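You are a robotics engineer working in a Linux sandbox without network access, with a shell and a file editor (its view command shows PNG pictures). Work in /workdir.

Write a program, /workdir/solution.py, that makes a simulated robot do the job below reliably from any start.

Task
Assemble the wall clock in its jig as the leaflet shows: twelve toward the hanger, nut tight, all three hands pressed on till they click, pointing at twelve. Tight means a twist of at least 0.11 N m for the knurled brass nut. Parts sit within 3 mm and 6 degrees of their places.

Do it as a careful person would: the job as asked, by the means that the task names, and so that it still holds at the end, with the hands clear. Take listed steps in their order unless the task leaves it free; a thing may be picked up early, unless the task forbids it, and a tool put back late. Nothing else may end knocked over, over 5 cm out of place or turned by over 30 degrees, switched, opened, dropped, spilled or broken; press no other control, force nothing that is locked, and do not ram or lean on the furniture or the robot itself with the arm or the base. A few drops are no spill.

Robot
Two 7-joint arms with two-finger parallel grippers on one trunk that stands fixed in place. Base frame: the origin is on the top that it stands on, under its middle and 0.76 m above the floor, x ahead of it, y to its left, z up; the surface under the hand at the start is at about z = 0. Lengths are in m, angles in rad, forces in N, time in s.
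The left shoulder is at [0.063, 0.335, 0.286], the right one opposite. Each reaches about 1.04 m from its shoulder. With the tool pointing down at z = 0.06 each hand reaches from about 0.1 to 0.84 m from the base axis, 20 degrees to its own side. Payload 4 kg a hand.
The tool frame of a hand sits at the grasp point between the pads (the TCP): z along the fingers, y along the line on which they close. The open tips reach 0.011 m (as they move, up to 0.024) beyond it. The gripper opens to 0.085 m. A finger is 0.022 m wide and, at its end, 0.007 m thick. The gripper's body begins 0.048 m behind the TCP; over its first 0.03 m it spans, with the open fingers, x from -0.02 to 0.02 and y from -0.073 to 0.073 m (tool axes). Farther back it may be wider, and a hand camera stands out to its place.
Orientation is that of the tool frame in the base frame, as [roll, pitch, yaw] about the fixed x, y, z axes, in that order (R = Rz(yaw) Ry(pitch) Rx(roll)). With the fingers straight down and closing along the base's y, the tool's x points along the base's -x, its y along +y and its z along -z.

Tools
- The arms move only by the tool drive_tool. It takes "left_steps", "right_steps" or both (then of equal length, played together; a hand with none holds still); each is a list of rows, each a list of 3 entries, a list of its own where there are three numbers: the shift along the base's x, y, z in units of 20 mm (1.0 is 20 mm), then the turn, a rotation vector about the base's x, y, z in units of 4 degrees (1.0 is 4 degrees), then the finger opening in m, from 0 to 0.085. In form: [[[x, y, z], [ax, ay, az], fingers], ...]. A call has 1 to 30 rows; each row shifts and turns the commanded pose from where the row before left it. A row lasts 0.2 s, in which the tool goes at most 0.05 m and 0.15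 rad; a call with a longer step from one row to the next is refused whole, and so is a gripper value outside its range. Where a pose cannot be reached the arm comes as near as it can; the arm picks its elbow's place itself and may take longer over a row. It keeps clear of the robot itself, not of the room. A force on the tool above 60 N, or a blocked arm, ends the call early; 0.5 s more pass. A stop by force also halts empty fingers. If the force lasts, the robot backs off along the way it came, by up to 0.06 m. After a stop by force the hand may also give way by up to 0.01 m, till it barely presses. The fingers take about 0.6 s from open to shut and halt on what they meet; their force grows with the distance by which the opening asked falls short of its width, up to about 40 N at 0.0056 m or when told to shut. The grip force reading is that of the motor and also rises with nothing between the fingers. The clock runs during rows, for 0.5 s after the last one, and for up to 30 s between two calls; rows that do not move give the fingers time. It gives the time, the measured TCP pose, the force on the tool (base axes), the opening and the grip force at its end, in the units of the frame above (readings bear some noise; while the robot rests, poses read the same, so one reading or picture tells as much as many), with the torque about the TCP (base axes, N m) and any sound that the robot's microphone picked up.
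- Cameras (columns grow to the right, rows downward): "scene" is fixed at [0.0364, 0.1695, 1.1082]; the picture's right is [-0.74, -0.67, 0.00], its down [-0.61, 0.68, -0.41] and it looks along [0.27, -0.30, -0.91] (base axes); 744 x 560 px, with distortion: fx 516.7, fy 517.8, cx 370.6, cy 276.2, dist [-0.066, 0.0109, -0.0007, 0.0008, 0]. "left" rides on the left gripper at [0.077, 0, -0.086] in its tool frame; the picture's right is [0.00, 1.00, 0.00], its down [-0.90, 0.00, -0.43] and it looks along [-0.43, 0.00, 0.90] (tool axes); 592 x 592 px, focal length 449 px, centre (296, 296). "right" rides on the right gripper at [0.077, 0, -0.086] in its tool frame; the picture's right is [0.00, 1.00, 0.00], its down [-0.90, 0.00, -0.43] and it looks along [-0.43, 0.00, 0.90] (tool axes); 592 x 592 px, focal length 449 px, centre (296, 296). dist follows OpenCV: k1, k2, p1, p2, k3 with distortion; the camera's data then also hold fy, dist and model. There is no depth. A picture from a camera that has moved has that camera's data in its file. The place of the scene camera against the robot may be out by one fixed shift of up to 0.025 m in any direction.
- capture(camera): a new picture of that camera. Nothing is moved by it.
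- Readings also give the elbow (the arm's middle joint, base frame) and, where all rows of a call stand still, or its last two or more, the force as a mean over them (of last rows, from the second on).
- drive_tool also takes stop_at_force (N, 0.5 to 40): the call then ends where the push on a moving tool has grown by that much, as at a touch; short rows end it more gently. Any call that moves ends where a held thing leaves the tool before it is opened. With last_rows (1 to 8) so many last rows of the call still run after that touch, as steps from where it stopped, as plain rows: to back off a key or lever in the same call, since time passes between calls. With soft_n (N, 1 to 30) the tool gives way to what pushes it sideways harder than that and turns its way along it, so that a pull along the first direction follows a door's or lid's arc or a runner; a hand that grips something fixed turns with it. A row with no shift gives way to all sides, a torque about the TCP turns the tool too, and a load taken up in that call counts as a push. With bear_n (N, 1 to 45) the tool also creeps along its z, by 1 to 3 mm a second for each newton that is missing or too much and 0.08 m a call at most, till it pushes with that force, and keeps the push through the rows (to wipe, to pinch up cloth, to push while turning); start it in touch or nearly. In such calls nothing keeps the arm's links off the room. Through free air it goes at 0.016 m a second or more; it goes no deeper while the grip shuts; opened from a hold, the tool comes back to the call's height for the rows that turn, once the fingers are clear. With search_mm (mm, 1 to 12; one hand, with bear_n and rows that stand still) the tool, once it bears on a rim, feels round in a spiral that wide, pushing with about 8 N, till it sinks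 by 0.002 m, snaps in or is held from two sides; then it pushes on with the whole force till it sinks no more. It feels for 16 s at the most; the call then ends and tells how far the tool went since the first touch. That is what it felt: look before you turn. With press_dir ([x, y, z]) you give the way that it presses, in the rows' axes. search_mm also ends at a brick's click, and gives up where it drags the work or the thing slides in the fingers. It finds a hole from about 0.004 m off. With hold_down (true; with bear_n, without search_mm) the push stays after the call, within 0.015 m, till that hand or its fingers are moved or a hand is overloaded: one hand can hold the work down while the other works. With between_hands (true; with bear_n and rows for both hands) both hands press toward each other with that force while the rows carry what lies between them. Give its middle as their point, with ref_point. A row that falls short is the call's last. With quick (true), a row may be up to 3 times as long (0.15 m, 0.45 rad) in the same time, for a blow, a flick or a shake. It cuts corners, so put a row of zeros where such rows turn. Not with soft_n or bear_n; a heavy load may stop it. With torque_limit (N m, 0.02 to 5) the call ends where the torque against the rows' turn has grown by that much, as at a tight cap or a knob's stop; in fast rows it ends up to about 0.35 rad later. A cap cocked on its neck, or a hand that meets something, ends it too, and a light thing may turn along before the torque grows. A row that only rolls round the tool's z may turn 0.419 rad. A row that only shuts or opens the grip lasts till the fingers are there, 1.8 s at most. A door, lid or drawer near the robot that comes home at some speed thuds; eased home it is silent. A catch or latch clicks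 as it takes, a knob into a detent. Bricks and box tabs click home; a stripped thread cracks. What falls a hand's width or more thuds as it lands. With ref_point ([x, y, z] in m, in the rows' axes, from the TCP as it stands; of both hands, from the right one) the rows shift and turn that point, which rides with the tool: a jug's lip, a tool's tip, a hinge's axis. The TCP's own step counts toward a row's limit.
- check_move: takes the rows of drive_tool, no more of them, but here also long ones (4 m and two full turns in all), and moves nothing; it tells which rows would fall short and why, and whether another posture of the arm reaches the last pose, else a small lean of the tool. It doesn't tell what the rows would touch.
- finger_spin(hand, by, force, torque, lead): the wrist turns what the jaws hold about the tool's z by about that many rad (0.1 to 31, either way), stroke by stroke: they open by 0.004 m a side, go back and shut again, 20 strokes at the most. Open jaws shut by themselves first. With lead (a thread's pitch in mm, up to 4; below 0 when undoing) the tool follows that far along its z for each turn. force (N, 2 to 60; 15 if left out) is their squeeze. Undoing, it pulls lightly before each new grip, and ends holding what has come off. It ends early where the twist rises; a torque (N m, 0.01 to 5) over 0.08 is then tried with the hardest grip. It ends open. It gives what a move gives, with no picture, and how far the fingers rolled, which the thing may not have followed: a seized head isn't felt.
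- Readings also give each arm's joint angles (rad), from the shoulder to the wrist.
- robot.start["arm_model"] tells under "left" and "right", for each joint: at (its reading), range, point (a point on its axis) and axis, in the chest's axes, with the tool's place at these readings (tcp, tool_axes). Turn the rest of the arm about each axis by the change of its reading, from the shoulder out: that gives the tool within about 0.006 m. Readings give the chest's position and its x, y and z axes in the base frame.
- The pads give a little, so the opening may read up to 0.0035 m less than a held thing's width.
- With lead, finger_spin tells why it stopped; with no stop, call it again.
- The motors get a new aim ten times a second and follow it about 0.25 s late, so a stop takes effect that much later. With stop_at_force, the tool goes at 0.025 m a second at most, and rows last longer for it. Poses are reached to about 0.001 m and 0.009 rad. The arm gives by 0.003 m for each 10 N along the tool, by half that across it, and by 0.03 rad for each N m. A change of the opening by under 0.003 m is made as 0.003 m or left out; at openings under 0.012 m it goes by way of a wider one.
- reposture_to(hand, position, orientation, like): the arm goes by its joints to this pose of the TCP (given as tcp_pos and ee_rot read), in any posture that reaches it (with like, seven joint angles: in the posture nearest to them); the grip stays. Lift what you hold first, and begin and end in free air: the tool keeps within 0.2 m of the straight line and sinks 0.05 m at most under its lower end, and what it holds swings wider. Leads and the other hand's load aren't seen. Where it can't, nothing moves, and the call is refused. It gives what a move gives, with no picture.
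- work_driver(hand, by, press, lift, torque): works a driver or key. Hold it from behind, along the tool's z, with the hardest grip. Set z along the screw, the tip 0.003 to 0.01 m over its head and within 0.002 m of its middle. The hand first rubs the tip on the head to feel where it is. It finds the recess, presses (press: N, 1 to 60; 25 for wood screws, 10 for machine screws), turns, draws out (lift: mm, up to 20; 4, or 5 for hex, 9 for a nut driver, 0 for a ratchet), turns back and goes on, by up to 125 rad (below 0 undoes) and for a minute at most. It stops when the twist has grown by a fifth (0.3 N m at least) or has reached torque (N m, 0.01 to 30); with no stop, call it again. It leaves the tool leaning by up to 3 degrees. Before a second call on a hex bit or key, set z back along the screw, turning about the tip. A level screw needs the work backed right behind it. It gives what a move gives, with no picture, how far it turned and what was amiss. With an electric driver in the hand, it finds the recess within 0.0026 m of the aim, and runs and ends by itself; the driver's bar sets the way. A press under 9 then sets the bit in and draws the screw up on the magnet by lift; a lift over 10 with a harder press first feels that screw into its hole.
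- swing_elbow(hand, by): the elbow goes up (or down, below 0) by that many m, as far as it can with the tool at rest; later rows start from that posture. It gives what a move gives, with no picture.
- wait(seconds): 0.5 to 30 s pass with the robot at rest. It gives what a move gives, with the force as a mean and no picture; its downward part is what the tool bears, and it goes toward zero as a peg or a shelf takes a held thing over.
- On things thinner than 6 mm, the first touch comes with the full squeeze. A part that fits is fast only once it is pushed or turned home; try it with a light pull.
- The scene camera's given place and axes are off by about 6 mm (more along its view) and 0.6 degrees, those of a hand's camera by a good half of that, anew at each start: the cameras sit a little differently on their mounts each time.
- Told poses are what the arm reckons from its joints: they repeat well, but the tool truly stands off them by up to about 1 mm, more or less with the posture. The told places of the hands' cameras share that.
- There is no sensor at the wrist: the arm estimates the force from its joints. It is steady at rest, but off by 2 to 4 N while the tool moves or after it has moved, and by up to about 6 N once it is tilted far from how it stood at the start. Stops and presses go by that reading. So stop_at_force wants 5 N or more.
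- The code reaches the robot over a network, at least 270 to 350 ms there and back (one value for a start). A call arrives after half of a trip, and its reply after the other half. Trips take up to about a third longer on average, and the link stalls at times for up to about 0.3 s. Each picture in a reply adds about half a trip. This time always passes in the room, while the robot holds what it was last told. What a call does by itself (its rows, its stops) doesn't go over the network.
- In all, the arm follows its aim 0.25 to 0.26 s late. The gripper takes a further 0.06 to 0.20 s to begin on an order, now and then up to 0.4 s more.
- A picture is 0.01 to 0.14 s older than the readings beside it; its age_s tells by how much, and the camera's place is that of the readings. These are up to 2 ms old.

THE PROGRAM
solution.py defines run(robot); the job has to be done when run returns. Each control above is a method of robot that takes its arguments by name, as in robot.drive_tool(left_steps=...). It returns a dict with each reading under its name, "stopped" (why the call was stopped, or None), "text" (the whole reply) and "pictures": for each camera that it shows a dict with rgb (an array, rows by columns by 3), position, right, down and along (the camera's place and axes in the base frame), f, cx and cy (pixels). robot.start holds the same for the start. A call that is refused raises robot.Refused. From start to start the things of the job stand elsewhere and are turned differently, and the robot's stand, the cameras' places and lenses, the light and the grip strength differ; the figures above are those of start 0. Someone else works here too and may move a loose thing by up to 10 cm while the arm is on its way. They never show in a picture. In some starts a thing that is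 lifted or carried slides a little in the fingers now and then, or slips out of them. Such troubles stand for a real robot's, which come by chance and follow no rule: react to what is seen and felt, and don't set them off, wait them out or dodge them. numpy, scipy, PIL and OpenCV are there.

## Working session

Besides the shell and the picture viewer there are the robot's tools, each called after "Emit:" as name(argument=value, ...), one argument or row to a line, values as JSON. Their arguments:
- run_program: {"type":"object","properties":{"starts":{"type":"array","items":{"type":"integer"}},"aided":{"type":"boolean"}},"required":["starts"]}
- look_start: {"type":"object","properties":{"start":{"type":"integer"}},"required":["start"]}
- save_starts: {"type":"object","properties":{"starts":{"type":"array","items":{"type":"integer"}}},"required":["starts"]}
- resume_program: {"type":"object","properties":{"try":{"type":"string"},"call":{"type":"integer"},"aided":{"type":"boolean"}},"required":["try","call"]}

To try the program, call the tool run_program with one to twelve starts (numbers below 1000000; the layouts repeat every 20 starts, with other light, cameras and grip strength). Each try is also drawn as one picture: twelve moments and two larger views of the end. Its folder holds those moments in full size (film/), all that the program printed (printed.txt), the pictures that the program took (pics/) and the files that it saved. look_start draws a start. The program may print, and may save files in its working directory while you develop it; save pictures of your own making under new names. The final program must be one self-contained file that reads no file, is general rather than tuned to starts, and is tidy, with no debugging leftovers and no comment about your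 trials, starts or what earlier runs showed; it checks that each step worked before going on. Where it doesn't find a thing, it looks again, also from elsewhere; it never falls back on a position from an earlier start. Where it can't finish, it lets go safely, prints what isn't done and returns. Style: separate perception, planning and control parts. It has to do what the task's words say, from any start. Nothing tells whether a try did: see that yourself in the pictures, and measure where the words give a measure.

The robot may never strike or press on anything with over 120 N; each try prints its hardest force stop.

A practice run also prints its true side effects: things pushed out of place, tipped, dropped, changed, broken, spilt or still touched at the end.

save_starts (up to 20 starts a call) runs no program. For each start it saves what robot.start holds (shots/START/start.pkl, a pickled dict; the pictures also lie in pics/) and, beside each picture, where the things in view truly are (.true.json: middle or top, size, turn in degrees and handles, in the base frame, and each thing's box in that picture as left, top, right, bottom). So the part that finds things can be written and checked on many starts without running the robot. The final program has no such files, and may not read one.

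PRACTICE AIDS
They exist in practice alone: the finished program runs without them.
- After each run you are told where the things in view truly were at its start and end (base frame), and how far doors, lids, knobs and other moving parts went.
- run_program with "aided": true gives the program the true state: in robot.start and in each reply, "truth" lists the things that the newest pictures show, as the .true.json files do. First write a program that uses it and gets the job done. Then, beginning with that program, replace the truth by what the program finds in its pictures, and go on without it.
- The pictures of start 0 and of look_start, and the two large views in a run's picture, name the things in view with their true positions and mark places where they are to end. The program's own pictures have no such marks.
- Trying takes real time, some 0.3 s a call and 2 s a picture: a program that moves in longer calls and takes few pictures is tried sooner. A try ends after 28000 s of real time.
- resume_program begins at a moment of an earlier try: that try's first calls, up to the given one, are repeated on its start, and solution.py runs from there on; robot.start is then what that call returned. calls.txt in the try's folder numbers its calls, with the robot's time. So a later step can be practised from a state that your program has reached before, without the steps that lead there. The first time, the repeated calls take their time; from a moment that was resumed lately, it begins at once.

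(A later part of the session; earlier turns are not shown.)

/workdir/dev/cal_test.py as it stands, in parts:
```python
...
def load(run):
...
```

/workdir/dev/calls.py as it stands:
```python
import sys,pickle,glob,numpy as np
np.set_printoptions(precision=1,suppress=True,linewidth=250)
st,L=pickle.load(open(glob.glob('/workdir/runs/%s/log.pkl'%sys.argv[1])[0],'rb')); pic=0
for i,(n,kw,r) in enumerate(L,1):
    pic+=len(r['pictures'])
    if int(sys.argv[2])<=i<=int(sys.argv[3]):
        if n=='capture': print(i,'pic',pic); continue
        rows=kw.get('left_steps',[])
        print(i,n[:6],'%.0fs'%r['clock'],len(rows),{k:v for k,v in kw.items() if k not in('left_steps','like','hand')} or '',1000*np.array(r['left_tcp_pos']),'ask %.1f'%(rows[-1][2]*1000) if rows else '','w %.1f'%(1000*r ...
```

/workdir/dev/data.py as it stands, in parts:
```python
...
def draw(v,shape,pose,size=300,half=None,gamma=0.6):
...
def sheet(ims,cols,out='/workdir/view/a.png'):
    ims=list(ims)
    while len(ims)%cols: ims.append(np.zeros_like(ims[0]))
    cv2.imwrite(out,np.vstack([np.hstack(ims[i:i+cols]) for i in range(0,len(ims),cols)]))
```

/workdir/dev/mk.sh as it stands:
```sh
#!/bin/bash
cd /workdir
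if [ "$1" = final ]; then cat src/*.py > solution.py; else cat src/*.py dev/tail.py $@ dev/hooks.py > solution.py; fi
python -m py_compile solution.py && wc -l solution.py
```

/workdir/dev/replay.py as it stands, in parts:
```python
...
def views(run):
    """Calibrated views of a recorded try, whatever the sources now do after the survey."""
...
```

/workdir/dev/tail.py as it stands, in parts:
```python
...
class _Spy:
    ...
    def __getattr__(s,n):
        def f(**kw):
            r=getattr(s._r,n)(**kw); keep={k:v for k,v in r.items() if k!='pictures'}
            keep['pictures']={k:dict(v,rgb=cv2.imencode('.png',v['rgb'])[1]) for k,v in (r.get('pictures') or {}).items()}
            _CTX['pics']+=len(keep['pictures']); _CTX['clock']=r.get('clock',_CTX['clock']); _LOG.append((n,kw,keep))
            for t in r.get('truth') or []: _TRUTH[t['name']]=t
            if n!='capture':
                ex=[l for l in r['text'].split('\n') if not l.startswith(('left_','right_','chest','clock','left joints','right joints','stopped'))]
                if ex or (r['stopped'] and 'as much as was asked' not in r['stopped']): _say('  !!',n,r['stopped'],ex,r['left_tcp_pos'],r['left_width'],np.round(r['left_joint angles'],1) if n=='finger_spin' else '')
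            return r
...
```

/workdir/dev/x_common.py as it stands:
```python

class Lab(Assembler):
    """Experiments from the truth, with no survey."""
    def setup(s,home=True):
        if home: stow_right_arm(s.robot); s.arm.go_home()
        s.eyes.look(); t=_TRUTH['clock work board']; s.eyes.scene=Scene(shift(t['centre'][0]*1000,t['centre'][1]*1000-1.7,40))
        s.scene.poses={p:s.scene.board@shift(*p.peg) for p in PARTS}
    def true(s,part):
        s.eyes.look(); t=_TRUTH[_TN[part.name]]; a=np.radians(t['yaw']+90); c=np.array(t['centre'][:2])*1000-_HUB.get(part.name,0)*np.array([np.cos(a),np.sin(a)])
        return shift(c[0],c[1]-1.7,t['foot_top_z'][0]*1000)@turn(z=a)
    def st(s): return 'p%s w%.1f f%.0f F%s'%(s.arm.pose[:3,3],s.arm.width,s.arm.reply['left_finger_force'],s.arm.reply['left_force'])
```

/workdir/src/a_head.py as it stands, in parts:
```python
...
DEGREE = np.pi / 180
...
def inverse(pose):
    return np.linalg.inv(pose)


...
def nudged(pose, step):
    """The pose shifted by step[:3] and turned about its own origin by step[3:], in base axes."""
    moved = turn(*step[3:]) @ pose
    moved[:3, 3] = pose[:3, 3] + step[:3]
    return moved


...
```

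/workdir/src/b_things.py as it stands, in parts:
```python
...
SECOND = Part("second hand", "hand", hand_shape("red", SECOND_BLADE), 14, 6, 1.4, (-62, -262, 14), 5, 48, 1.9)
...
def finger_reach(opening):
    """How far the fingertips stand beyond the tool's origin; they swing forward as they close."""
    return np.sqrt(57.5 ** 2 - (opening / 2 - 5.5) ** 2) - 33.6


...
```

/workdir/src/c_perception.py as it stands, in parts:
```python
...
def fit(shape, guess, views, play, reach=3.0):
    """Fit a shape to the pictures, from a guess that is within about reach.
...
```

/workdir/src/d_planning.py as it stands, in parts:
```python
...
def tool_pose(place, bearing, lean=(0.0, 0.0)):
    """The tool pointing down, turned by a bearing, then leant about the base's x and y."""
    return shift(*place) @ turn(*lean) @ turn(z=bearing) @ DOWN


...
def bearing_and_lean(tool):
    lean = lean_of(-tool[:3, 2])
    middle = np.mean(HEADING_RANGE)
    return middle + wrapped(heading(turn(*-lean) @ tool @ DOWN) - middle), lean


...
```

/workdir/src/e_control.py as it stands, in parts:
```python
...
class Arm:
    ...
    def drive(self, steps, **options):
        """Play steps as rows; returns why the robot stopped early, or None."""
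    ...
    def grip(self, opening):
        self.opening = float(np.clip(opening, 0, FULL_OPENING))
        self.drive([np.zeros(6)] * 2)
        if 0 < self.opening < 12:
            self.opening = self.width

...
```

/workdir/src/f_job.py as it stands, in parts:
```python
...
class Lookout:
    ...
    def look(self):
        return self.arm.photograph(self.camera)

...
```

```bash
cd /workdir; sed -i "s/'stopped'))\]/'stopped','head pan'))]/" dev/tail.py; cat > dev/p.sh <<'E'
#!/bin/bash
grep -v "head pan, tilt: \[[-0-9., ]*\]'\] \[\|feel 5 short 1[12]\.\|feel 5 short [12]\.\|\] shaft " /workdir/runs/$1/printed.txt | sed -e 's/the force on the tool changed by as much as was asked; the commanded pose now lies on the row.s line, as far along as the tool got/F/; s/; the commanded pose is now the measured one//; s/left hand out of reach, approached as far as the arm can//; s/the twist at the wrist rose to the torque asked for/TWIST/; s/.head pan[^]]*\]., //; s/(1 is at the shoulder)//; s/stopped in row [0-9]* (left hand)://; s/np.False_//;s/array//g; s/  */ /g' | sed -n "${2:-1},${3:-60}p" | cut -c1-${4:-190}
E
chmod +x dev/p.sh; dev/p.sh 019_start100 1 22; echo; dev/p.sh 019_start102 1 40
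```

```text
[59 c32 p12] survey mov [303.5 79.4 40. ] t[0. 0.] h0.2 board h0.18 datum -0.38 mount [-2.5 2.7 4. ] off [-1.3 -0.7 0. ] cast [1.3 7.4]
[93 c51 p18] confirm gasket 2 [303.6 79.1 57. ] t[1. 0.] h0.3 0.44 TRUE [305. 80.] z57 h0 t0
[108 c60 p21] held dial [-0.6 -0.8 1.1] [1.3 0.5 0.8] TRUE [306. 280.] z59 h35 t1
[115 c62 p22] held dial [-0.4 -0.1 0.8] [0.3 0. 2.6] TRUE [306. 80.] z97 h-2 t0
[132 c70 p24] confirm dial 2 [304.2 79.2 60. ] t[ 0. -0.] h0.2 0.73 TRUE [306. 80.] z60 h0 t0
[170 c90 p30] confirm washer 2 [303.7 79.2 65.4] t[-0. 2.] h0.0 0.47 TRUE [305. 80.] z65 h-2 t0
[175 c92 p31] confirm nut 1 [ 355.2 -182.6 51.5] t[-1. -0.] h0.4 0.43 TRUE [ 357. -182.] z50 h0 t0
[197 c103 p34] feel 5 short 3.7 F [0.4, -0.3, 1.4]
[210 c110 p36] confirm nut 2 [303.4 78.9 72.2] t[1. 0.] h1.0 0.50 TRUE [305. 80.] z73 h0 t0
[269 c114 p36] !! finger_spin None ['fingers rolled: 12.566', 'strokes: 5'] [0.3053, 0.08, 0.0959] 0.0312 [ 0.2 0.6 -0.9 2.1 0.7 0.8 2. ]
[326 c115 p36] !! finger_spin None ['fingers rolled: 12.566', 'strokes: 5'] [0.3047, 0.0799, 0.0937] 0.0312 [ 0.1 0.7 -1. 2.1 0.8 0.8 1.9]
[383 c116 p36] !! finger_spin None ['fingers rolled: 12.566', 'strokes: 5'] [0.3049, 0.0804, 0.0923] 0.0307 [ 0.1 0.7 -1. 2.1 0.8 0.8 1.9]
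[397 c117 p36] !! finger_spin TWIST ['fingers rolled: 0.489', 'strokes: 2'] [0.3063, 0.0806, 0.0926] 0.03 [ 0.2 0.6 -0.9 2.1 0.7 0.7 1.5]
[411 c118 p36] !! finger_spin TWIST ['fingers rolled: 0.785', 'strokes: 2'] [0.3061, 0.0802, 0.0928] 0.0307 [ 0.1 0.7 -1. 2.1 0.8 0.8 1.9]
[424 c125 p38] confirm nut 2 [303.3 79.8 66.4] t[ 1. -0.] h0.3 0.39 TRUE [305. 80.] z67 h-20 t0
[455 c129 p38] !! finger_spin None ['fingers rolled: -3.142', 'strokes: 3'] [0.3039, 0.0801, 0.0934] 0.0307 [ 1.4 0.6 0.9 2.1 -0.6 0.7 -3. ]
[463 c133 p38] !! drive_tool None [': row 9 (row 9: joint 6, 7 at its end ; short by 0.001 m and 0.105 rad)'] [0.3053, 0.0828, 0.1266] 0.0853 
nut: the arm fell short; trying again
[467 c136 p38] !! drive_tool None [': row 1 (row 1: joint 6, 7 at its end ; short by 0.003 m and 0.105 rad)'] [0.3051, 0.0848, 0.1478] 0.0853 
nut: the arm fell short; trying again
[471 c139 p38] !! drive_tool None [': row 1 (row 1: joint 6, 7 at its end ; short by 0.006 m and 0.105 rad)'] [0.3052, 0.0857, 0.1692] 0.0853 
nut: the arm fell short; trying again

[61 c32 p12] survey mov [254.5 130.8 40. ] t[0. 0.] h-0.0 board h0.06 datum 0.20 mount [ 0.7 -0.6 3.9] off [-0.7 1.1 -0.2] cast [1.9 7.7]
[96 c51 p18] confirm gasket 2 [254.6 130.6 57.2] t[0. 0.] h0.5 0.46 TRUE [255. 130.] z57 h0 t0
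[111 c60 p21] held dial [ 0.3 -1.3 2.2] [ 2.8 1. -0.4] TRUE [255. 329.] z55 h36 t2
[135 c70 p24] confirm dial 2 [255.4 130.5 60.5] t[-0. -0.] h-0.2 0.73 TRUE [256. 130.] z60 h0 t0
[148 c79 p27] held washer [-0.6 -0. 0. ] [ 2.7 -0.3 -0.2] TRUE [307. -71.] z61 h0 t3
[155 c81 p28] held washer [-0.7 -0.1 -0.2] [ 0.9 -2.6 -0.2] TRUE [255. 129.] z99 h0 t3
[160 c83 p28] feel 5 short 3.3 F [-1.1, 0.6, 1.6]
[173 c90 p30] confirm washer 2 [253.6 130.4 65.5] t[-1. 0.] h0.5 0.49 TRUE [254. 129.] z65 h0 t0
[177 c92 p31] confirm nut 1 [ 306.2 -131.1 51.5] t[-0. -0.] h0.0 0.45 TRUE [ 307. -132.] z50 h0 t0
[198 c102 p34] feel 5 short 5.9 F [-0.7, -0.1, 1.7]
[212 c109 p36] confirm nut 2 [253.9 130.5 73.1] t[ 1. -0.] h0.1 0.52 TRUE [255. 130.] z73 h0 t0
[270 c113 p36] !! finger_spin None ['fingers rolled: 12.566', 'strokes: 5'] [0.2556, 0.13, 0.0969] 0.0312 [-0. 0.6 -1.1 2.3 0.9 0.7 1.7]
[329 c114 p36] !! finger_spin None ['fingers rolled: 12.566', 'strokes: 6'] [0.255, 0.1306, 0.095] 0.0308 [-0. 0.6 -1.1 2.3 0.9 0.7 1.8]
[386 c115 p36] !! finger_spin None ['fingers rolled: 12.566', 'strokes: 5'] [0.2555, 0.1296, 0.0941] 0.0308 [ 0. 0.6 -1.1 2.3 0.9 0.7 1.8]
[402 c116 p36] !! finger_spin TWIST ['fingers rolled: 0.96', 'strokes: 2'] [0.2555, 0.1298, 0.0945] 0.0299 [-0. 0.6 -1.1 2.3 0.9 0.7 1.8]
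[410 c117 p36] !! finger_spin None ['fingers rolled: 0.995', 'strokes: 1'] [0.2554, 0.1299, 0.095] 0.0308 [-0.1 0.8 -1.3 2.3 1. 0.9 2.6]
[425 c124 p38] confirm nut 2 [254.5 130.9 66.9] t[1. 0.] h-0.2 0.40 TRUE [255. 130.] z67 h-19 t0
[436 c128 p40] confirm nut 2 [254.2 131. 67.3] t[ 1. -2.] h-0.2 0.41 TRUE [255. 130.] z67 h-19 t0
[440 c131 p41] confirm dial 3 [254.5 130.4 60.6] t[ 0. -0.] h-7.1 0.72 TRUE [255. 130.] z60 h-7 t0
[461 c141 p43] confirm nut 2 [254.2 130.9 67.3] t[ 1. -1.] h-0.0 0.43 TRUE [255. 130.] z67 h-17 t0
[461 c141 p43] grasp dial (([229.7, 62.2, 90.3]), ([-20.1, 0.2, 0. ]), 'cost 0.5 open 20 spare 3.0', ([-18.8, -70. , 9. ]), False)
[465 c144 p44] confirm dial 3 [254.6 130.4 60.7] t[ 0. -0.] h-5.1 0.73 TRUE [255. 130.] z60 h-5 t0
[486 c154 p46] confirm nut 2 [254.5 130.8 66.7] t[ 1. -1.] h0.0 0.41 TRUE [255. 130.] z67 h-18 t0
[557 c158 p46] !! finger_spin None ['fingers rolled: 12.566', 'strokes: 5'] [0.2553, 0.1298, 0.0959] 0.0308 [ 0. 0.6 -1.1 2.3 0.8 0.7 1.8]
[570 c159 p46] !! finger_spin TWIST ['fingers rolled: 0.681', 'strokes: 2'] [0.2555, 0.1294, 0.0963] 0.0308 [-0.1 0.7 -1.3 2.3 1. 0.8 2.3]
[587 c160 p46] !! finger_spin the grip shut on nothing ['fingers rolled: 0.698', 'strokes: 1'] [0.2556, 0.13, 0.1002] 0.0048 [-0.1 0.6 -1.2 2.3 0.9 0.8 2.1]
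[644 c161 p46] !! finger_spin None ['fingers rolled: 12.566', 'strokes: 5'] [0.2553, 0.1297, 0.1007] 0.0128 [-0. 0.6 -1.2 2.3 0.9 0.8 2.1]
[700 c162 p46] !! finger_spin None ['fingers rolled: 12.566', 'strokes: 5'] [0.2559, 0.1304, 0.1018] 0.0128 [-0.1 0.6 -1.2 2.3 0.9 0.8 2.1]
[714 c168 p48] confirm nut 2 [255.2 131.1 74.7] t[1. 0.] h0.1 0.13 TRUE [255. 130.] z67 h-26 t0
[736 c178 p53] inspect nut [255.4 130.9 66.7] t[-4. 4.] h0.7 0.41 TRUE [255. 130.] z67 h-26 t0
[748 c182 p55] confirm nut 2 [254.9 131.2 67. ] t[ 1. -0.] h0.4 0.39 TRUE [255. 130.] z67 h-26 t0
[802 c186 p55] !! finger_spin TWIST ['fingers rolled: 6.318', 'strokes: 5'] [0.2556, 0.1299, 0.095] 0.0308 [ 0.1 0.5 -1. 2.3 0.8 0.6 1.1]
[810 c187 p55] !! finger_spin None ['fingers rolled: 0.995', 'strokes: 1'] [0.2556, 0.1297, 0.0954] 0.0308 [-0.1 0.7 -1.2 2.3 0.9 0.8 1.9]
[861 c188 p55] !! finger_spin the grip shut on nothing ['fingers rolled: 7.505', 'strokes: 4'] [0.2553, 0.1294, 0.1] 0.0048 [ 0.3 0.4 -0.7 2.3 0.5 0.6 0.5]
[909 c189 p55] !! finger_spin None ['fingers rolled: 12.566', 'strokes: 5'] [0.2553, 0.1291, 0.1003] 0.0128 [-0.1 0.9 -1.5 2.3 1.1 1.1 3. ]
[966 c190 p55] !! finger_spin None ['fingers rolled: 12.566', 'strokes: 5'] [0.2558, 0.1296, 0.1021] 0.0128 [-0.1 0.9 -1.5 2.3 1.1 1.1 3. ]
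[972 c193 p55] !! drive_tool None [': row 7 (row 7: joint 6, 7 at its end ; short by 0.001 m and 0.105 rad)'] [0.2539, 0.1308, 0.1253] 0.0851 
nut: the arm fell short; trying again
[976 c196 p55] !! drive_tool None [': row 1 (row 1: joint 6, 7 at its end ; short by 0.002 m and 0.105 rad)'] [0.2537, 0.1309, 0.1472] 0.0851 
nut: the arm fell short; trying again
```

```bash
cd /workdir && dev/p.sh 019_start103 1 42; echo; dev/p.sh 019_start104 1 40
```

```text
[60 c32 p12] survey mov [254.7 81. 40. ] t[0. 0.] h-0.0 board h0.01 datum 0.35 mount [-3.2 1.8 -2. ] off [-0.4 1.2 -0.1] cast [2.4 8.5]
[71 c41 p15] held gasket [-0.7 -0.3 0.1] [ 1.7 -0.9 -0.1] TRUE [307. -56.] z61 h0 t2
[94 c51 p18] confirm gasket 2 [254.6 80.6 57.4] t[0. 1.] h0.7 0.42 TRUE [255. 80.] z57 h0 t0
[108 c60 p21] held dial [-0.3 -1.1 -0. ] [ 0.5 -0. 0.2] TRUE [255. 279.] z60 h35 t1
[132 c70 p24] confirm dial 2 [254.1 80.7 60.7] t[0. 0.] h0.2 0.70 TRUE [255. 79.] z60 h1 t0
[145 c79 p27] held washer [-0.4 -0.3 0.1] [ 2.4 -0.5 -0.3] TRUE [ 307. -121.] z60 h0 t4
[155 c82 p28] feel 5 short 3.4 F [-3.3, 1.9, -1.0]
[168 c89 p30] confirm washer 2 [253.7 80. 66.7] t[-3. 3.] h0.2 0.45 TRUE [254. 79.] z65 h0 t0
[193 c101 p34] feel 5 short 6.2 F [-0.2, 0.5, -0.8]
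[206 c108 p36] confirm nut 2 [254.7 81.3 73.4] t[ 1. -0.] h-0.3 0.50 TRUE [255. 80.] z73 h0 t0
[266 c112 p36] !! finger_spin None ['fingers rolled: 12.566', 'strokes: 5'] [0.254, 0.081, 0.0968] 0.0312 [-1.9 -0.4 -2.6 2.2 -0.4 0.6 3. ]
[324 c113 p36] !! finger_spin None ['fingers rolled: 12.566', 'strokes: 5'] [0.2554, 0.0796, 0.0956] 0.0309 [-1.9 -0.4 -2.6 2.2 -0.4 0.6 3.1]
[382 c114 p36] !! finger_spin None ['fingers rolled: 12.566', 'strokes: 5'] [0.2552, 0.0801, 0.094] 0.0309 [-1.9 -0.4 -2.6 2.2 -0.4 0.6 3.1]
[408 c115 p36] !! finger_spin TWIST ['fingers rolled: 0.489', 'strokes: 2'] [0.2551, 0.0804, 0.0942] 0.0309 [-1.5 -0.7 -2. 2.2 -0.9 0.8 -0. ]
[421 c116 p36] !! finger_spin TWIST ['fingers rolled: 0.646', 'strokes: 2'] [0.2562, 0.0804, 0.0947] 0.03 [-1.5 -0.7 -2. 2.2 -0.9 0.8 0.1]
[434 c123 p38] confirm nut 2 [254. 80.6 67.6] t[3. 2.] h-0.2 0.42 TRUE [255. 80.] z67 h-20 t0
[455 c135 p42] feel 5 short 3.4 F [-1.6, 0.0, -3.0]
[467 c141 p44] confirm hour hand 2 [254. 81.2 78.2] t[ 5. -3.] h-6.5 0.42 TRUE [254.6 79.8] z74 h-6 t6
[471 c144 p45] confirm hour hand 3 [254. 81.3 78.2] t[ 6. -4.] h-6.4 0.41 TRUE [254.6 79.8] z74 h-6 t6
[490 c154 p47] confirm hour hand 2 [254. 80.7 78.1] t[ 6. -2.] h-1.9 0.42 TRUE [254.5 79.6] z74 h-2 t6
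[502 c159 p47] !! drive_tool F ['heard: snap'] [0.2553, 0.0801, 0.1057] 0.0033 
[502 c159 p47] feel 24 short 14.5 F [-0.9, -1.2, -2.2]
[512 c164 p49] confirm hour hand 2 [254.2 81.5 76.2] t[ 7. -3.] h-2.9 0.10 TRUE [254.5 87.3] z80 h-1 t12
[543 c174 p54] inspect hour hand [254.7 87.3 81.6] t[ 1. 11.] h-1.0 0.28 TRUE [254.5 87.3] z80 h-1 t12
[579 c180 p57] inspect hour hand [254.6 87.4 81.7] t[ 1. 11.] h-1.0 0.29 TRUE [254.5 87.3] z80 h-1 t12
[628 c188 p61] inspect hour hand [262.7 99.9 65.5] t[-42. -55.] h-14.1 0.09 TRUE [254.5 87.3] z80 h-1 t12
[666 c194 p64] inspect hour hand [258.8 142. 61.4] t[-152. -170.] h12.9 0.11 TRUE [254.5 87.3] z80 h-1 t12
[722 c204 p69] inspect hour hand [198. 86.6 70.9] t[-174. -158.] h-83.8 0.14 TRUE [254.5 87.3] z80 h-1 t12
[780 c214 p74] inspect hour hand [259. 142.2 58.8] t[-15. 0.] h-12.1 0.11 TRUE [254.5 87.3] z80 h-1 t12
[815 c220 p77] inspect hour hand [259. 142.3 59.1] t[-9. -1.] h173.3 0.10 TRUE [254.5 87.3] z80 h-1 t12
[918 c235 p84] !! drive_tool None [': row 20 (row 20: joint 3, 7 at its end ; short by 0.019 m and 0.0 rad)'] [0.3676, 0.2816, 0.2226] 0.0852 
hour hand: the arm fell short; trying again
[943 c245 p88] inspect hour hand [257.5 89. 74.7] t[-14. -1.] h-2.1 0.15 TRUE [254.5 87.3] z80 h-1 t12
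[974 c251 p91] inspect hour hand [262.6 100.1 65. ] t[-41. -55.] h-14.3 0.09 TRUE [254.5 87.3] z80 h-1 t12
[1015 c259 p95] inspect hour hand [258.3 142.6 58.2] t[-6. -4.] h172.8 0.10 TRUE [254.5 87.3] z80 h-1 t12
[1050 c265 p98] inspect hour hand [261.3 98.3 67.2] t[-35. -50.] h-11.7 0.11 TRUE [254.5 87.3] z80 h-1 t12
[1121 c279 p105] inspect hour hand [259.1 142.1 59.2] t[-20. -1.] h-11.7 0.10 TRUE [254.5 87.3] z80 h-1 t12
[1156 c285 p108] inspect hour hand [255.6 142.4 56.4] t[31. -2.] h-167.8 0.11 TRUE [254.5 87.3] z80 h-1 t12
[1260 c300 p115] !! drive_tool None [': row 20 (row 20: joint 3, 7 at its end ; short by 0.019 m and 0.0 rad)'] [0.3674, 0.2813, 0.2215] 0.0852 
hour hand: the arm fell short; trying again
[1285 c310 p119] inspect hour hand [257. 142.9 55.6] t[ 7. -8.] h-5.9 0.10 TRUE [254.5 87.3] z80 h-1 t12
[1321 c316 p122] inspect hour hand [258.5 89.1 69.1] t[-20. -6.] h-1.6 0.15 TRUE [254.5 87.3] z80 h-1 t12

[62 c32 p12] survey mov [254.2 130.7 40. ] t[0. 0.] h-0.1 board h0.02 datum -0.15 mount [-1.3 -1.4 -5.6] off [-0.8 1.5 0.1] cast [ 5.5 15.3]
[99 c51 p18] confirm gasket 2 [253.9 131.1 57.7] t[1. 1.] h0.0 0.50 TRUE [255. 130.] z57 h1 t0
[115 c61 p21] held dial [ 0.3 -1. 0.7] [ 1.1 0.8 -0.2] TRUE [256. 329.] z60 h35 t1
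[139 c70 p24] confirm dial 2 [254.9 130.7 60.2] t[0. 0.] h-0.3 0.74 TRUE [256. 130.] z60 h0 t0
[178 c89 p30] confirm washer 2 [254.8 130.8 65.8] t[-2. 2.] h0.2 0.46 TRUE [256. 130.] z65 h1 t0
[183 c91 p31] confirm nut 1 [ 305.4 -131.4 51.8] t[0. 0.] h-0.0 0.41 TRUE [ 307. -132.] z50 h0 t0
[205 c102 p34] feel 5 short 5.1 F [1.2, 1.4, 1.7]
[219 c109 p36] confirm nut 2 [253.2 130.8 73.5] t[1. 1.] h-0.0 0.53 TRUE [255. 130.] z73 h0 t0
[280 c113 p36] !! finger_spin None ['fingers rolled: 12.566', 'strokes: 5'] [0.2555, 0.1288, 0.0967] 0.0312 [-0.1 0.7 -1.2 2.3 0.9 0.8 1.6]
[337 c114 p36] !! finger_spin None ['fingers rolled: 12.566', 'strokes: 6'] [0.2545, 0.1301, 0.0955] 0.0312 [-0. 0.6 -1.1 2.3 0.9 0.7 1.7]
[395 c115 p36] !! finger_spin None ['fingers rolled: 12.566', 'strokes: 6'] [0.2544, 0.1297, 0.0953] 0.0308 [-0. 0.7 -1.2 2.3 1. 0.8 1.6]
[409 c116 p36] !! finger_spin TWIST ['fingers rolled: 0.471', 'strokes: 2'] [0.2551, 0.1296, 0.0949] 0.0308 [ 0. 0.6 -1.1 2.3 0.9 0.7 1.3]
[421 c117 p36] !! finger_spin TWIST ['fingers rolled: 0.035', 'strokes: 2'] [0.2552, 0.1295, 0.0948] 0.03 [-0. 0.6 -1.1 2.3 0.9 0.7 1.4]
[434 c124 p38] confirm nut 2 [253.9 130.8 67.2] t[1. 0.] h0.0 0.41 TRUE [255. 130.] z67 h-23 t0
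[448 c133 p41] held hour hand [-0.8 0.1 -0.1] [ 1. 0.5 -0.9] TRUE [193.5 -5.3] z64 h1 t2
[469 c142 p44] confirm hour hand 2 [253.1 131. 77.9] t[ 6. -0.] h-1.5 0.47 TRUE [254.5 130.3] z74 h-1 t6
[482 c147 p44] !! drive_tool F ['heard: snap'] [0.2564, 0.1291, 0.1057] 0.009 
[482 c147 p44] feel 24 short 14.0 F [0.4, 0.0, 2.8]
[493 c152 p46] confirm hour hand 2 [253.6 130.9 76.1] t[ 0. -0.] h-1.5 0.45 TRUE [254.5 130.6] z76 h-2 t0
[529 c171 p52] confirm minute hand 2 [253.3 131.2 83.4] t[6. 1.] h-2.4 0.57 TRUE [254. 130.] z77 h-2 t6
[541 c176 p52] !! drive_tool F ['heard: snap'] [0.2553, 0.1285, 0.1117] 0.0082 
[541 c176 p52] feel 24 short 14.0 F [-0.9, 0.7, 3.3]
[552 c181 p54] confirm minute hand 2 [253.7 130.4 81.7] t[0. 0.] h-2.7 0.53 TRUE [255. 129.5] z82 h-3 t0
[574 c192 p58] held second hand [6.2 0.4 0.8] [-2.4 -3.4 0.4] TRUE [254.5 129. ] z100 h-2 t2
[579 c196 p59] held second hand [-6.8 -0.4 0.4] [ 2.1 5.6 -0.5] TRUE [261.5 129. ] z97 h-2 t3
[595 c204 p61] confirm second hand 2 [253.6 130.4 88.3] t[1. 3.] h0.1 0.54 TRUE [254.5 130. ] z87 h0 t3
[606 c209 p61] !! drive_tool F ['heard: snap'] [0.2563, 0.1286, 0.1198] 0.0 
[606 c209 p61] feel 24 short 14.1 F [-0.1, 0.4, 2.3]
[617 c214 p63] confirm second hand 2 [253.9 130.3 87.5] t[0. 3.] h0.1 0.51 TRUE [254.5 129. ] z88 h0 t0
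The clock is assembled.
[620 c215 p63] end cpu 57
```

```bash
cd /workdir && python dev/calls.py 019_start103 128 161 q | grep -v pic | cut -c1-175| sed 's/ f [0-9.]* / /; s/drive_ //; s/.stop_at_force.://; s/stopped in row//; s/(left hand): the force on the tool//; s/  */ /g'; python - <<'E'
import pickle,glob,numpy as np
np.set_printoptions(precision=1,suppress=True,linewidth=250)
for run in ['019_start103','019_start104']:
    st,L=pickle.load(open('/workdir/runs/%s/log.pkl'%run,'rb'))
    print(run,' '.join('%d:%.1f,%.1f,%.1f'%(i,*r['left_joint angles'][:3]) for i,(n,k,r) in enumerate(L[:112],1) if n!='capture' and i%3==0))
    print({k:v for k,v in st.items() if k not in('arm_model','text','truth','pictures') and not k.startswith(('left','right'))})
print([j for j in st['arm_model']['left']['range']])
E
```

```text
128 442s 1 [192.8 -54.9 92.3] ask 28.0 w 27.6 F [-0.8, -0.1, -1.1] [-1.6 -0.6 -2.7 1.9 -0.4 0.7 2.3]
129 444s 5 { 5} [193.1 -55.1 79.1] ask 28.0 w 27.6 F [-1.4, -2.7, -2.0] [-1.6 -0.6 -2.7 1.9 -0.4 0.7 2.3]
130 446s 2 [193. -55.1 79.1] ask 0.0 w 14.1 F [-1.4, -2.7, -1.7] [-1.6 -0.6 -2.7 1.9 -0.4 0.7 2.4]
131 447s 2 [192.7 -55.2 86.1] ask 0.0 w 14.1 F [-3.8, -1.5, -3.3] [-1.6 -0.6 -2.7 1.9 -0.4 0.7 2.3]
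133 452s 17 [254.1 80.2 123. ] ask 0.0 w 14.1 F [-1.7, -0.6, -2.9] [-1.8 -0.4 -2.6 2.2 -0.3 0.7 2.6]
135 456s 8 { 5} [254.3 79.5 105.1] ask 0.0 w 14.1 F [-1.6, 0.0, -3.0] 8 (left hand): the force on the too [-1.9 -0.4 -2.6 2.2 -0
136 457s 2 [254.3 79.5 105. ] ask 23.1 w 23.1 F [-1.4, -0.1, -3.0] [-1.9 -0.4 -2.6 2.2 -0.3 0.6 2.7]
137 459s 3 [254.1 80.1 127.4] ask 23.1 w 23.1 F [-2.6, -0.2, -3.1] [-1.8 -0.3 -2.6 2.2 -0.3 0.7 2.6]
138 463s 15 [257.3 81.7 111.4] ask 85.0 w 84.9 F [-1.5, -1.4, -2.6] [-1.6 -0.5 -2.2 2.2 -0.6 0.8 1.4]
140 467s 14 [257.3 77.2 111.8] ask 85.0 w 84.9 F [-1.0, -1.5, -4.0] [-1.9 -0.4 -2.6 2.2 -0.3 0.6 2.7]
142 470s 1 [257.4 77.1 125.8] ask 85.0 w 84.9 F [-3.4, -0.2, -1.4] [-1.8 -0.4 -2.6 2.2 -0.3 0.7 2.6]
143 471s 4 [255.1 78.7 123.5] ask 28.0 w 28.5 F [-2.7, 2.2, -3.6] [-1.9 -0.3 -2.7 2.2 -0.3 0.7 2.9]
145 473s 1 [254.6 79.4 116.1] ask 28.0 w 28.5 F [-3.8, -0.4, -3.2] [-1.9 -0.4 -2.7 2.2 -0.3 0.6 2.9]
146 475s 5 { 5} [254.7 79.2 103.5] ask 28.0 w 28.5 F [-2.5, -1.6, -2.9] [-1.9 -0.4 -2.7 2.2 -0.3 0.6 2.9]
147 477s 2 [254.6 79.3 103.7] ask 0.0 w 14.4 F [-2.5, -0.9, -3.2] [-1.9 -0.4 -2.7 2.2 -0.3 0.6 2.9]
148 478s 3 [254.7 79.4 103.7] ask 0.0 w 14.4 F [-0.5, 0.4, -0.8] [-1.9 -0.4 -2.6 2.2 -0.3 0.6 2.8]
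149 479s 2 [254.7 79.4 103.6] ask 23.4 w 23.7 F [-0.4, 0.3, -0.7] [-1.9 -0.4 -2.7 2.2 -0.3 0.6 2.8]
150 481s 3 [254.9 78.8 125.5] ask 23.4 w 23.7 F [-3.5, -0.3, -2.7] [-1.9 -0.3 -2.6 2.2 -0.3 0.7 2.8]
151 486s 17 [256.4 81.2 110.7] ask 85.0 w 84.9 F [-4.2, 0.1, -3.9] [-1.6 -0.5 -2.2 2.2 -0.6 0.8 1.4]
153 491s 14 [256.8 77.7 111.5] ask 85.0 w 84.9 F [-2.8, -0.8, -3.4] [-1.9 -0.4 -2.6 2.2 -0.3 0.6 2.6]
155 493s 1 [256.5 78. 126.7] ask 85.0 w 84.9 F [-4.2, 0.0, -3.6] [-1.9 -0.3 -2.6 2.2 -0.3 0.7 2.6]
156 494s 1 [255.1 80.3 134. ] ask 20.0 w 20.1 F [-4.1, -1.8, -3.9] [-1.9 -0.3 -2.6 2.2 -0.3 0.7 2.6]
157 496s 2 [255.1 80.2 133.9] ask 8.0 w 7.5 F [-4.0, -1.8, -3.8] [-1.9 -0.3 -2.6 2.2 -0.3 0.7 2.6]
158 499s 10 { 5} [255. 79.9 106.9] ask 7.5 w 7.5 F [-1.2, -1.6, -1.9] 10 (left hand): the force on the to [-1.9 -0.4 -2.6 2.2 -0
159 502s 16 { 24} [255.3 80.1 105.7] ask 7.5 w 3.3 F [-0.9, -1.2, -2.2] 12 (left hand): the force on the to [-1.9 -0.4 -2.6 2.2 -
160 504s 3 [255.2 79.9 127.6] ask 7.5 w 3.3 F [-1.3, 1.4, -4.9] [-1.9 -0.3 -2.6 2.2 -0.3 0.7 2.6]
161 508s 15 [256.3 82.1 111. ] ask 85.0 w 85.2 F [-2.0, 0.6, -4.3] [-1.6 -0.5 -2.2 2.2 -0.6 0.7 1.4]
019_start103 6:0.9,0.6,-0.2 9:0.9,0.5,-0.2 15:0.3,0.2,0.2 21:-1.3,0.2,-1.4 27:-2.1,-0.4,-2.5 33:-1.9,-0.7,-2.6 39:-1.9,-0.7,-2.6 42:-1.8,-0.4,-2.5 45:-1.9,-0.5,-2.6 48:-1.6,-0.5,-2.1 54:-2.1,-0.4,-2.3 57:-2.2,-0.4,-2.4 63:-1.7,-0.5,-2.5 66:-1.7,-0.5,-2.5 69:-1.8,-0.4,-2.5 75:-1.8,-0.8,-2.6 78:-1.8,-0.8,-2.6 84:-1.7,-0.4,-2.4 90:-1.8,-0.9,-2.6 96:-1.8,-0.9,-2.6 99:-1.7,-0.4,-2.4 102:-1.7,-0.4,-2.5 105:-1.5,-0.6,-2.0 111:-1.4,-0.8,-1.8
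{'stopped': None, 'clock': 0.0, 'chest position': [-0.0, -0.0, 0.2858], 'chest axes': [[1.0, 0.0, 0.0], [0.0, 1.0, 0.0], [0.0, 0.0, 1.0]]}
019_start104 6:0.8,0.5,-0.2 9:0.7,0.4,-0.3 15:0.1,0.2,0.2 21:-1.1,0.1,-0.8 27:-0.4,0.6,-1.2 33:0.2,0.9,-1.2 39:0.3,0.9,-1.1 42:-0.1,0.7,-1.4 45:-0.0,0.8,-1.2 48:0.1,0.4,-0.9 57:-0.7,0.7,-1.3 60:-0.7,0.7,-1.3 66:0.1,0.8,-1.3 69:-0.1,0.7,-1.4 75:0.4,1.0,-1.1 78:0.4,1.0,-1.1 84:-0.1,0.7,-1.4 90:0.5,1.0,-1.1 96:0.5,1.1,-1.1 99:-0.1,0.7,-1.4 102:-0.1,0.7,-1.3 105:-0.1,0.7,-1.4 108:-0.1,0.7,-1.3 111:0.3,0.3,-0.6
{'stopped': None, 'clock': 0.0, 'chest position': [-0.0001, -0.0, 0.2858], 'chest axes': [[1.0, -0.0002, 0.0], [0.0002, 1.0, 0.0], [0.0, 0.0, 1.0]], 'head pan, tilt': [0.538, 1.159]}
[[-3.05433, 3.05433], [-2.19911, 2.19911], [-3.05433, 3.05433], [0.03491, 2.53073], [-3.05433, 3.05433], [-2.04204, 2.04204], [-3.05433, 3.05433]]
```

```bash
cd /workdir && cat > dev/x2.py <<'E'
def run(robot):
    L=Lab(robot); arm=L.arm; arm.opening=arm.width
    def tell(n):
        tq=arm.reply['left_torque']; L.eyes.look(); print(n,'%.1f w%.1f'%(np.degrees(bearing_and_lean(arm.pose)[0]),arm.width),tq[2],[_TRUTH[k]['yaw'] for k in ('knurled brass nut','berry clock dial','clock movement') if k in _TRUTH])
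    def rot(a): arm.drive([np.array([0,0,0,0,0,-a*DEGREE/2])]*2+[np.zeros(6)]*3)
    rot(-90); arm.drive([np.array([0,0,0,0,0,0.2])]*3)
    for k in range(3): rot(4); tell('free')
    arm.grip(0); tell('grip')
    for k in range(15): rot(4); tell('turn')
    arm.grip(30); tell('open')
    for k in range(2): rot(4); tell('free')
E
sed -i 's/rot(-90); arm.drive(\[np.array(\[0,0,0,0,0,0.2\])\]\*3)/arm.drive([np.array([0,0,0,0,0,0.2])]*10)/' dev/x2.py; dev/mk.sh dev/x_common.py dev/x2.py
```

```text
1636 solution.py
```

Emit:
resume_program(
  try="016_start113",
  call=124,
  aided=true,
)

```text
start 113: the program ran to its end; ended at 460 s after 45 calls; force stops 0; side effects: none; picture: runs/020_start113/film.png
truly, at the start (base frame, m): rubber gasket middle [0.357, -0.105, 0.054], turned -90.0 degrees; berry clock dial middle [0.305, 0.23, 0.057], turned -55.0 degrees; steel washer middle [0.357, -0.17, 0.053], turned -90.0 degrees; knurled brass nut middle [0.357, -0.232, 0.054], turned -90.0 degrees; hour hand middle [0.261, -0.105, 0.057], turned -90.0 degrees; minute hand middle [0.271, -0.169, 0.057], turned -90.0 degrees; second hand middle [0.272, -0.232, 0.058], turned -90.0 degrees; drying box plug middle [0.42, -0.548, 0.16], turned -180.0 degrees; press screw middle [0.72, 0.22, 0.203], turned to 0.0 degrees (shut 0.0, open 1620.0); drying box door middle [0.501, -0.176, 0.127], turned to 0.0 degrees (shut 0.0, open 110.0); leaflet middle [0.63, -0.215, 0.373], turned -90.0 degrees; press ram middle [0.72, 0.2, 0.101], slid to 0.0 (shut 0.0, open 0.036); press plate middle [0.72, 0.2, 0.069], slid to -0.0 (shut 0.0, open 0.014); drying box knob middle [0.494, -0.354, 0.08], turned to -35.0 degrees (shut -35.0, open 35.0); clock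 movement middle [0.318, 0.03, 0.066], turned -90.0 degrees; clock work board middle [0.305, 0.03, 0.03], turned -90.0 degrees
truly, at the end (base frame, m): berry clock dial middle [0.305, 0.03, 0.067], turned -95.0 degrees; steel washer middle [0.305, 0.03, 0.066], turned -88.0 degrees; knurled brass nut middle [0.305, 0.03, 0.071], turned -118.0 degrees; hour hand middle [0.261, -0.105, 0.057], turned -90.0 degrees; minute hand middle [0.271, -0.169, 0.057], turned -90.0 degrees; second hand middle [0.271, -0.232, 0.058], turned -90.0 degrees; clock movement middle [0.318, 0.03, 0.066], turned -91.0 degrees; clock work board middle [0.305, 0.03, 0.03], turned -90.0 degrees; leaflet middle [0.63, -0.215, 0.373], turned -90.0 degrees; drying box door middle [0.501, -0.176, 0.127], turned to 0.0 degrees (shut 0.0, open 110.0); mixing cup middle [0.432, 0.408, 0.035], turned -90.0 degrees; drying box knob middle [0.494, -0.354, 0.08], turned to -35.0 degrees (shut -35.0, open 35.0); bead bowl middle [0.55, 0.39, 0.023], turned -90.0 degrees; press ram middle [0.72, 0.2, 0.101], slid to 0.0 (shut 0.0, open 0.036); press plate middle [0.72, 0.2, 0.069], slid to -0.0 (shut 0.0, open 0.014)
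truly, parts that move: press screw turns from 0 (shut) to 1620 (open) degrees: 0 at the start, 0 to 0 on the way, 0 at the end; drying box door turns from 0 (shut) to 110 (open) degrees: 0 at the start, 0 to 0 on the way, 0 at the end; press ram slides from 0 (shut) to 36 (open) mm: 0 at the start, 0 to 0 on the way, 0 at the end; press plate slides from 0 (shut) to 14 (open) mm: -0 at the start, -0 to -0 on the way, -0 at the end; drying box knob turns from -35 (shut) to 35 (open) degrees: -35 at the start, -35 to -35 on the way, -35 at the end
free 30.9 w30.8 0.0 [-84.0, -92.0, -91.0]
free 26.7 w30.8 0.07 [-84.0, -92.0, -91.0]
free 22.6 w30.8 0.06 [-84.0, -92.0, -91.0]
grip 22.6 w20.4 0.04 [-84.0, -92.0, -91.0]
turn 18.7 w20.4 0.11 [-88.0, -92.0, -91.0]
turn 14.6 w20.4 -0.02 [-92.0, -92.0, -91.0]
turn 10.9 w20.4 0.07 [-96.0, -92.0, -91.0]
turn 7.0 w20.4 0.09 [-100.0, -93.0, -91.0]
turn 2.8 w20.4 0.09 [-104.0, -93.0, -91.0]
turn -1.0 w20.4 0.15 [-106.0, -93.0, -91.0]
turn -5.4 w20.0 0.14 [-106.0, -93.0, -91.0]
turn -9.0 w20.0 0.18 [-106.0, -93.0, -91.0]
turn -13.2 w19.6 0.15 [-106.0, -93.0, -91.0]
turn -17.3 w19.6 0.27 [-107.0, -94.0, -91.0]
turn -21.2 w19.6 0.09 [-109.0, -94.0, -91.0]
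turn -25.0 w19.6 0.17 [-112.0, -94.0, -91.0]
turn -29.0 w20.0 0.06 [-115.0, -94.0, -91.0]
turn -32.9 w20.0 0.28 [-118.0, -95.0, -91.0]
turn -37.1 w20.0 0.22 [-118.0, -95.0, -91.0]
open -37.2 w30.0 0.1 [-118.0, -95.0, -91.0]
free -41.3 w30.0 -0.01 [-118.0, -95.0, -91.0]
free -45.2 w30.0 0.03 [-118.0, -95.0, -91.0]
[459 c45 p22] end cpu 4
```

```bash
cd /workdir && cat > dev/t10.py <<'E'
from replay import *
A,get=views('019_start104'); sc=A.eyes.scene; ims=[]
held=inverse(tool_pose((0,0,SECOND.bite+finger_reach(14)),0))
for k in (57,58,59):
    v=get(k); s=''
    for x in (0,-3,3,-6,6):
        r=fit(SECOND.shape,v.tool@nudged(held,np.r_[x,0,0,0,0,0]),[v],(1,1,.4,2.5,4),1.5); s+=' %s %.2f |'%((inverse(v.tool)@r.pose-held)[:3,3],r.score)
        if x in(0,6) and k>57: ims.append(draw(v,SECOND.shape,r.pose,350,half=110))
    print(k,s)
sheet(ims,4)
E
python dev/t10.py
```

```text
57  [0.  0.1 0. ] 0.63 | [-2.7  0.1  0.1] 0.05 | [3.2 0.1 0. ] 0.32 | [-5.6  0.1  0.1] 0.05 | [ 5.8  0.  -0. ] 0.03 |
58  [0.  0.2 0.1] 0.44 | [-3.4  0.3  0. ] 0.17 | [3.3 0.2 0. ] 0.10 | [-5.3  0.3  0.2] 0.10 | [6.8 0.4 0.1] 0.54 |
59  [-0.   0.   0.1] 0.54 | [-3.4 -0.1  0. ] 0.16 | [ 3.7 -0.   0.1] 0.07 | [-5.5 -0.1  0.2] 0.07 | [ 6.6 -0.1  0.1] 0.13 |
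```

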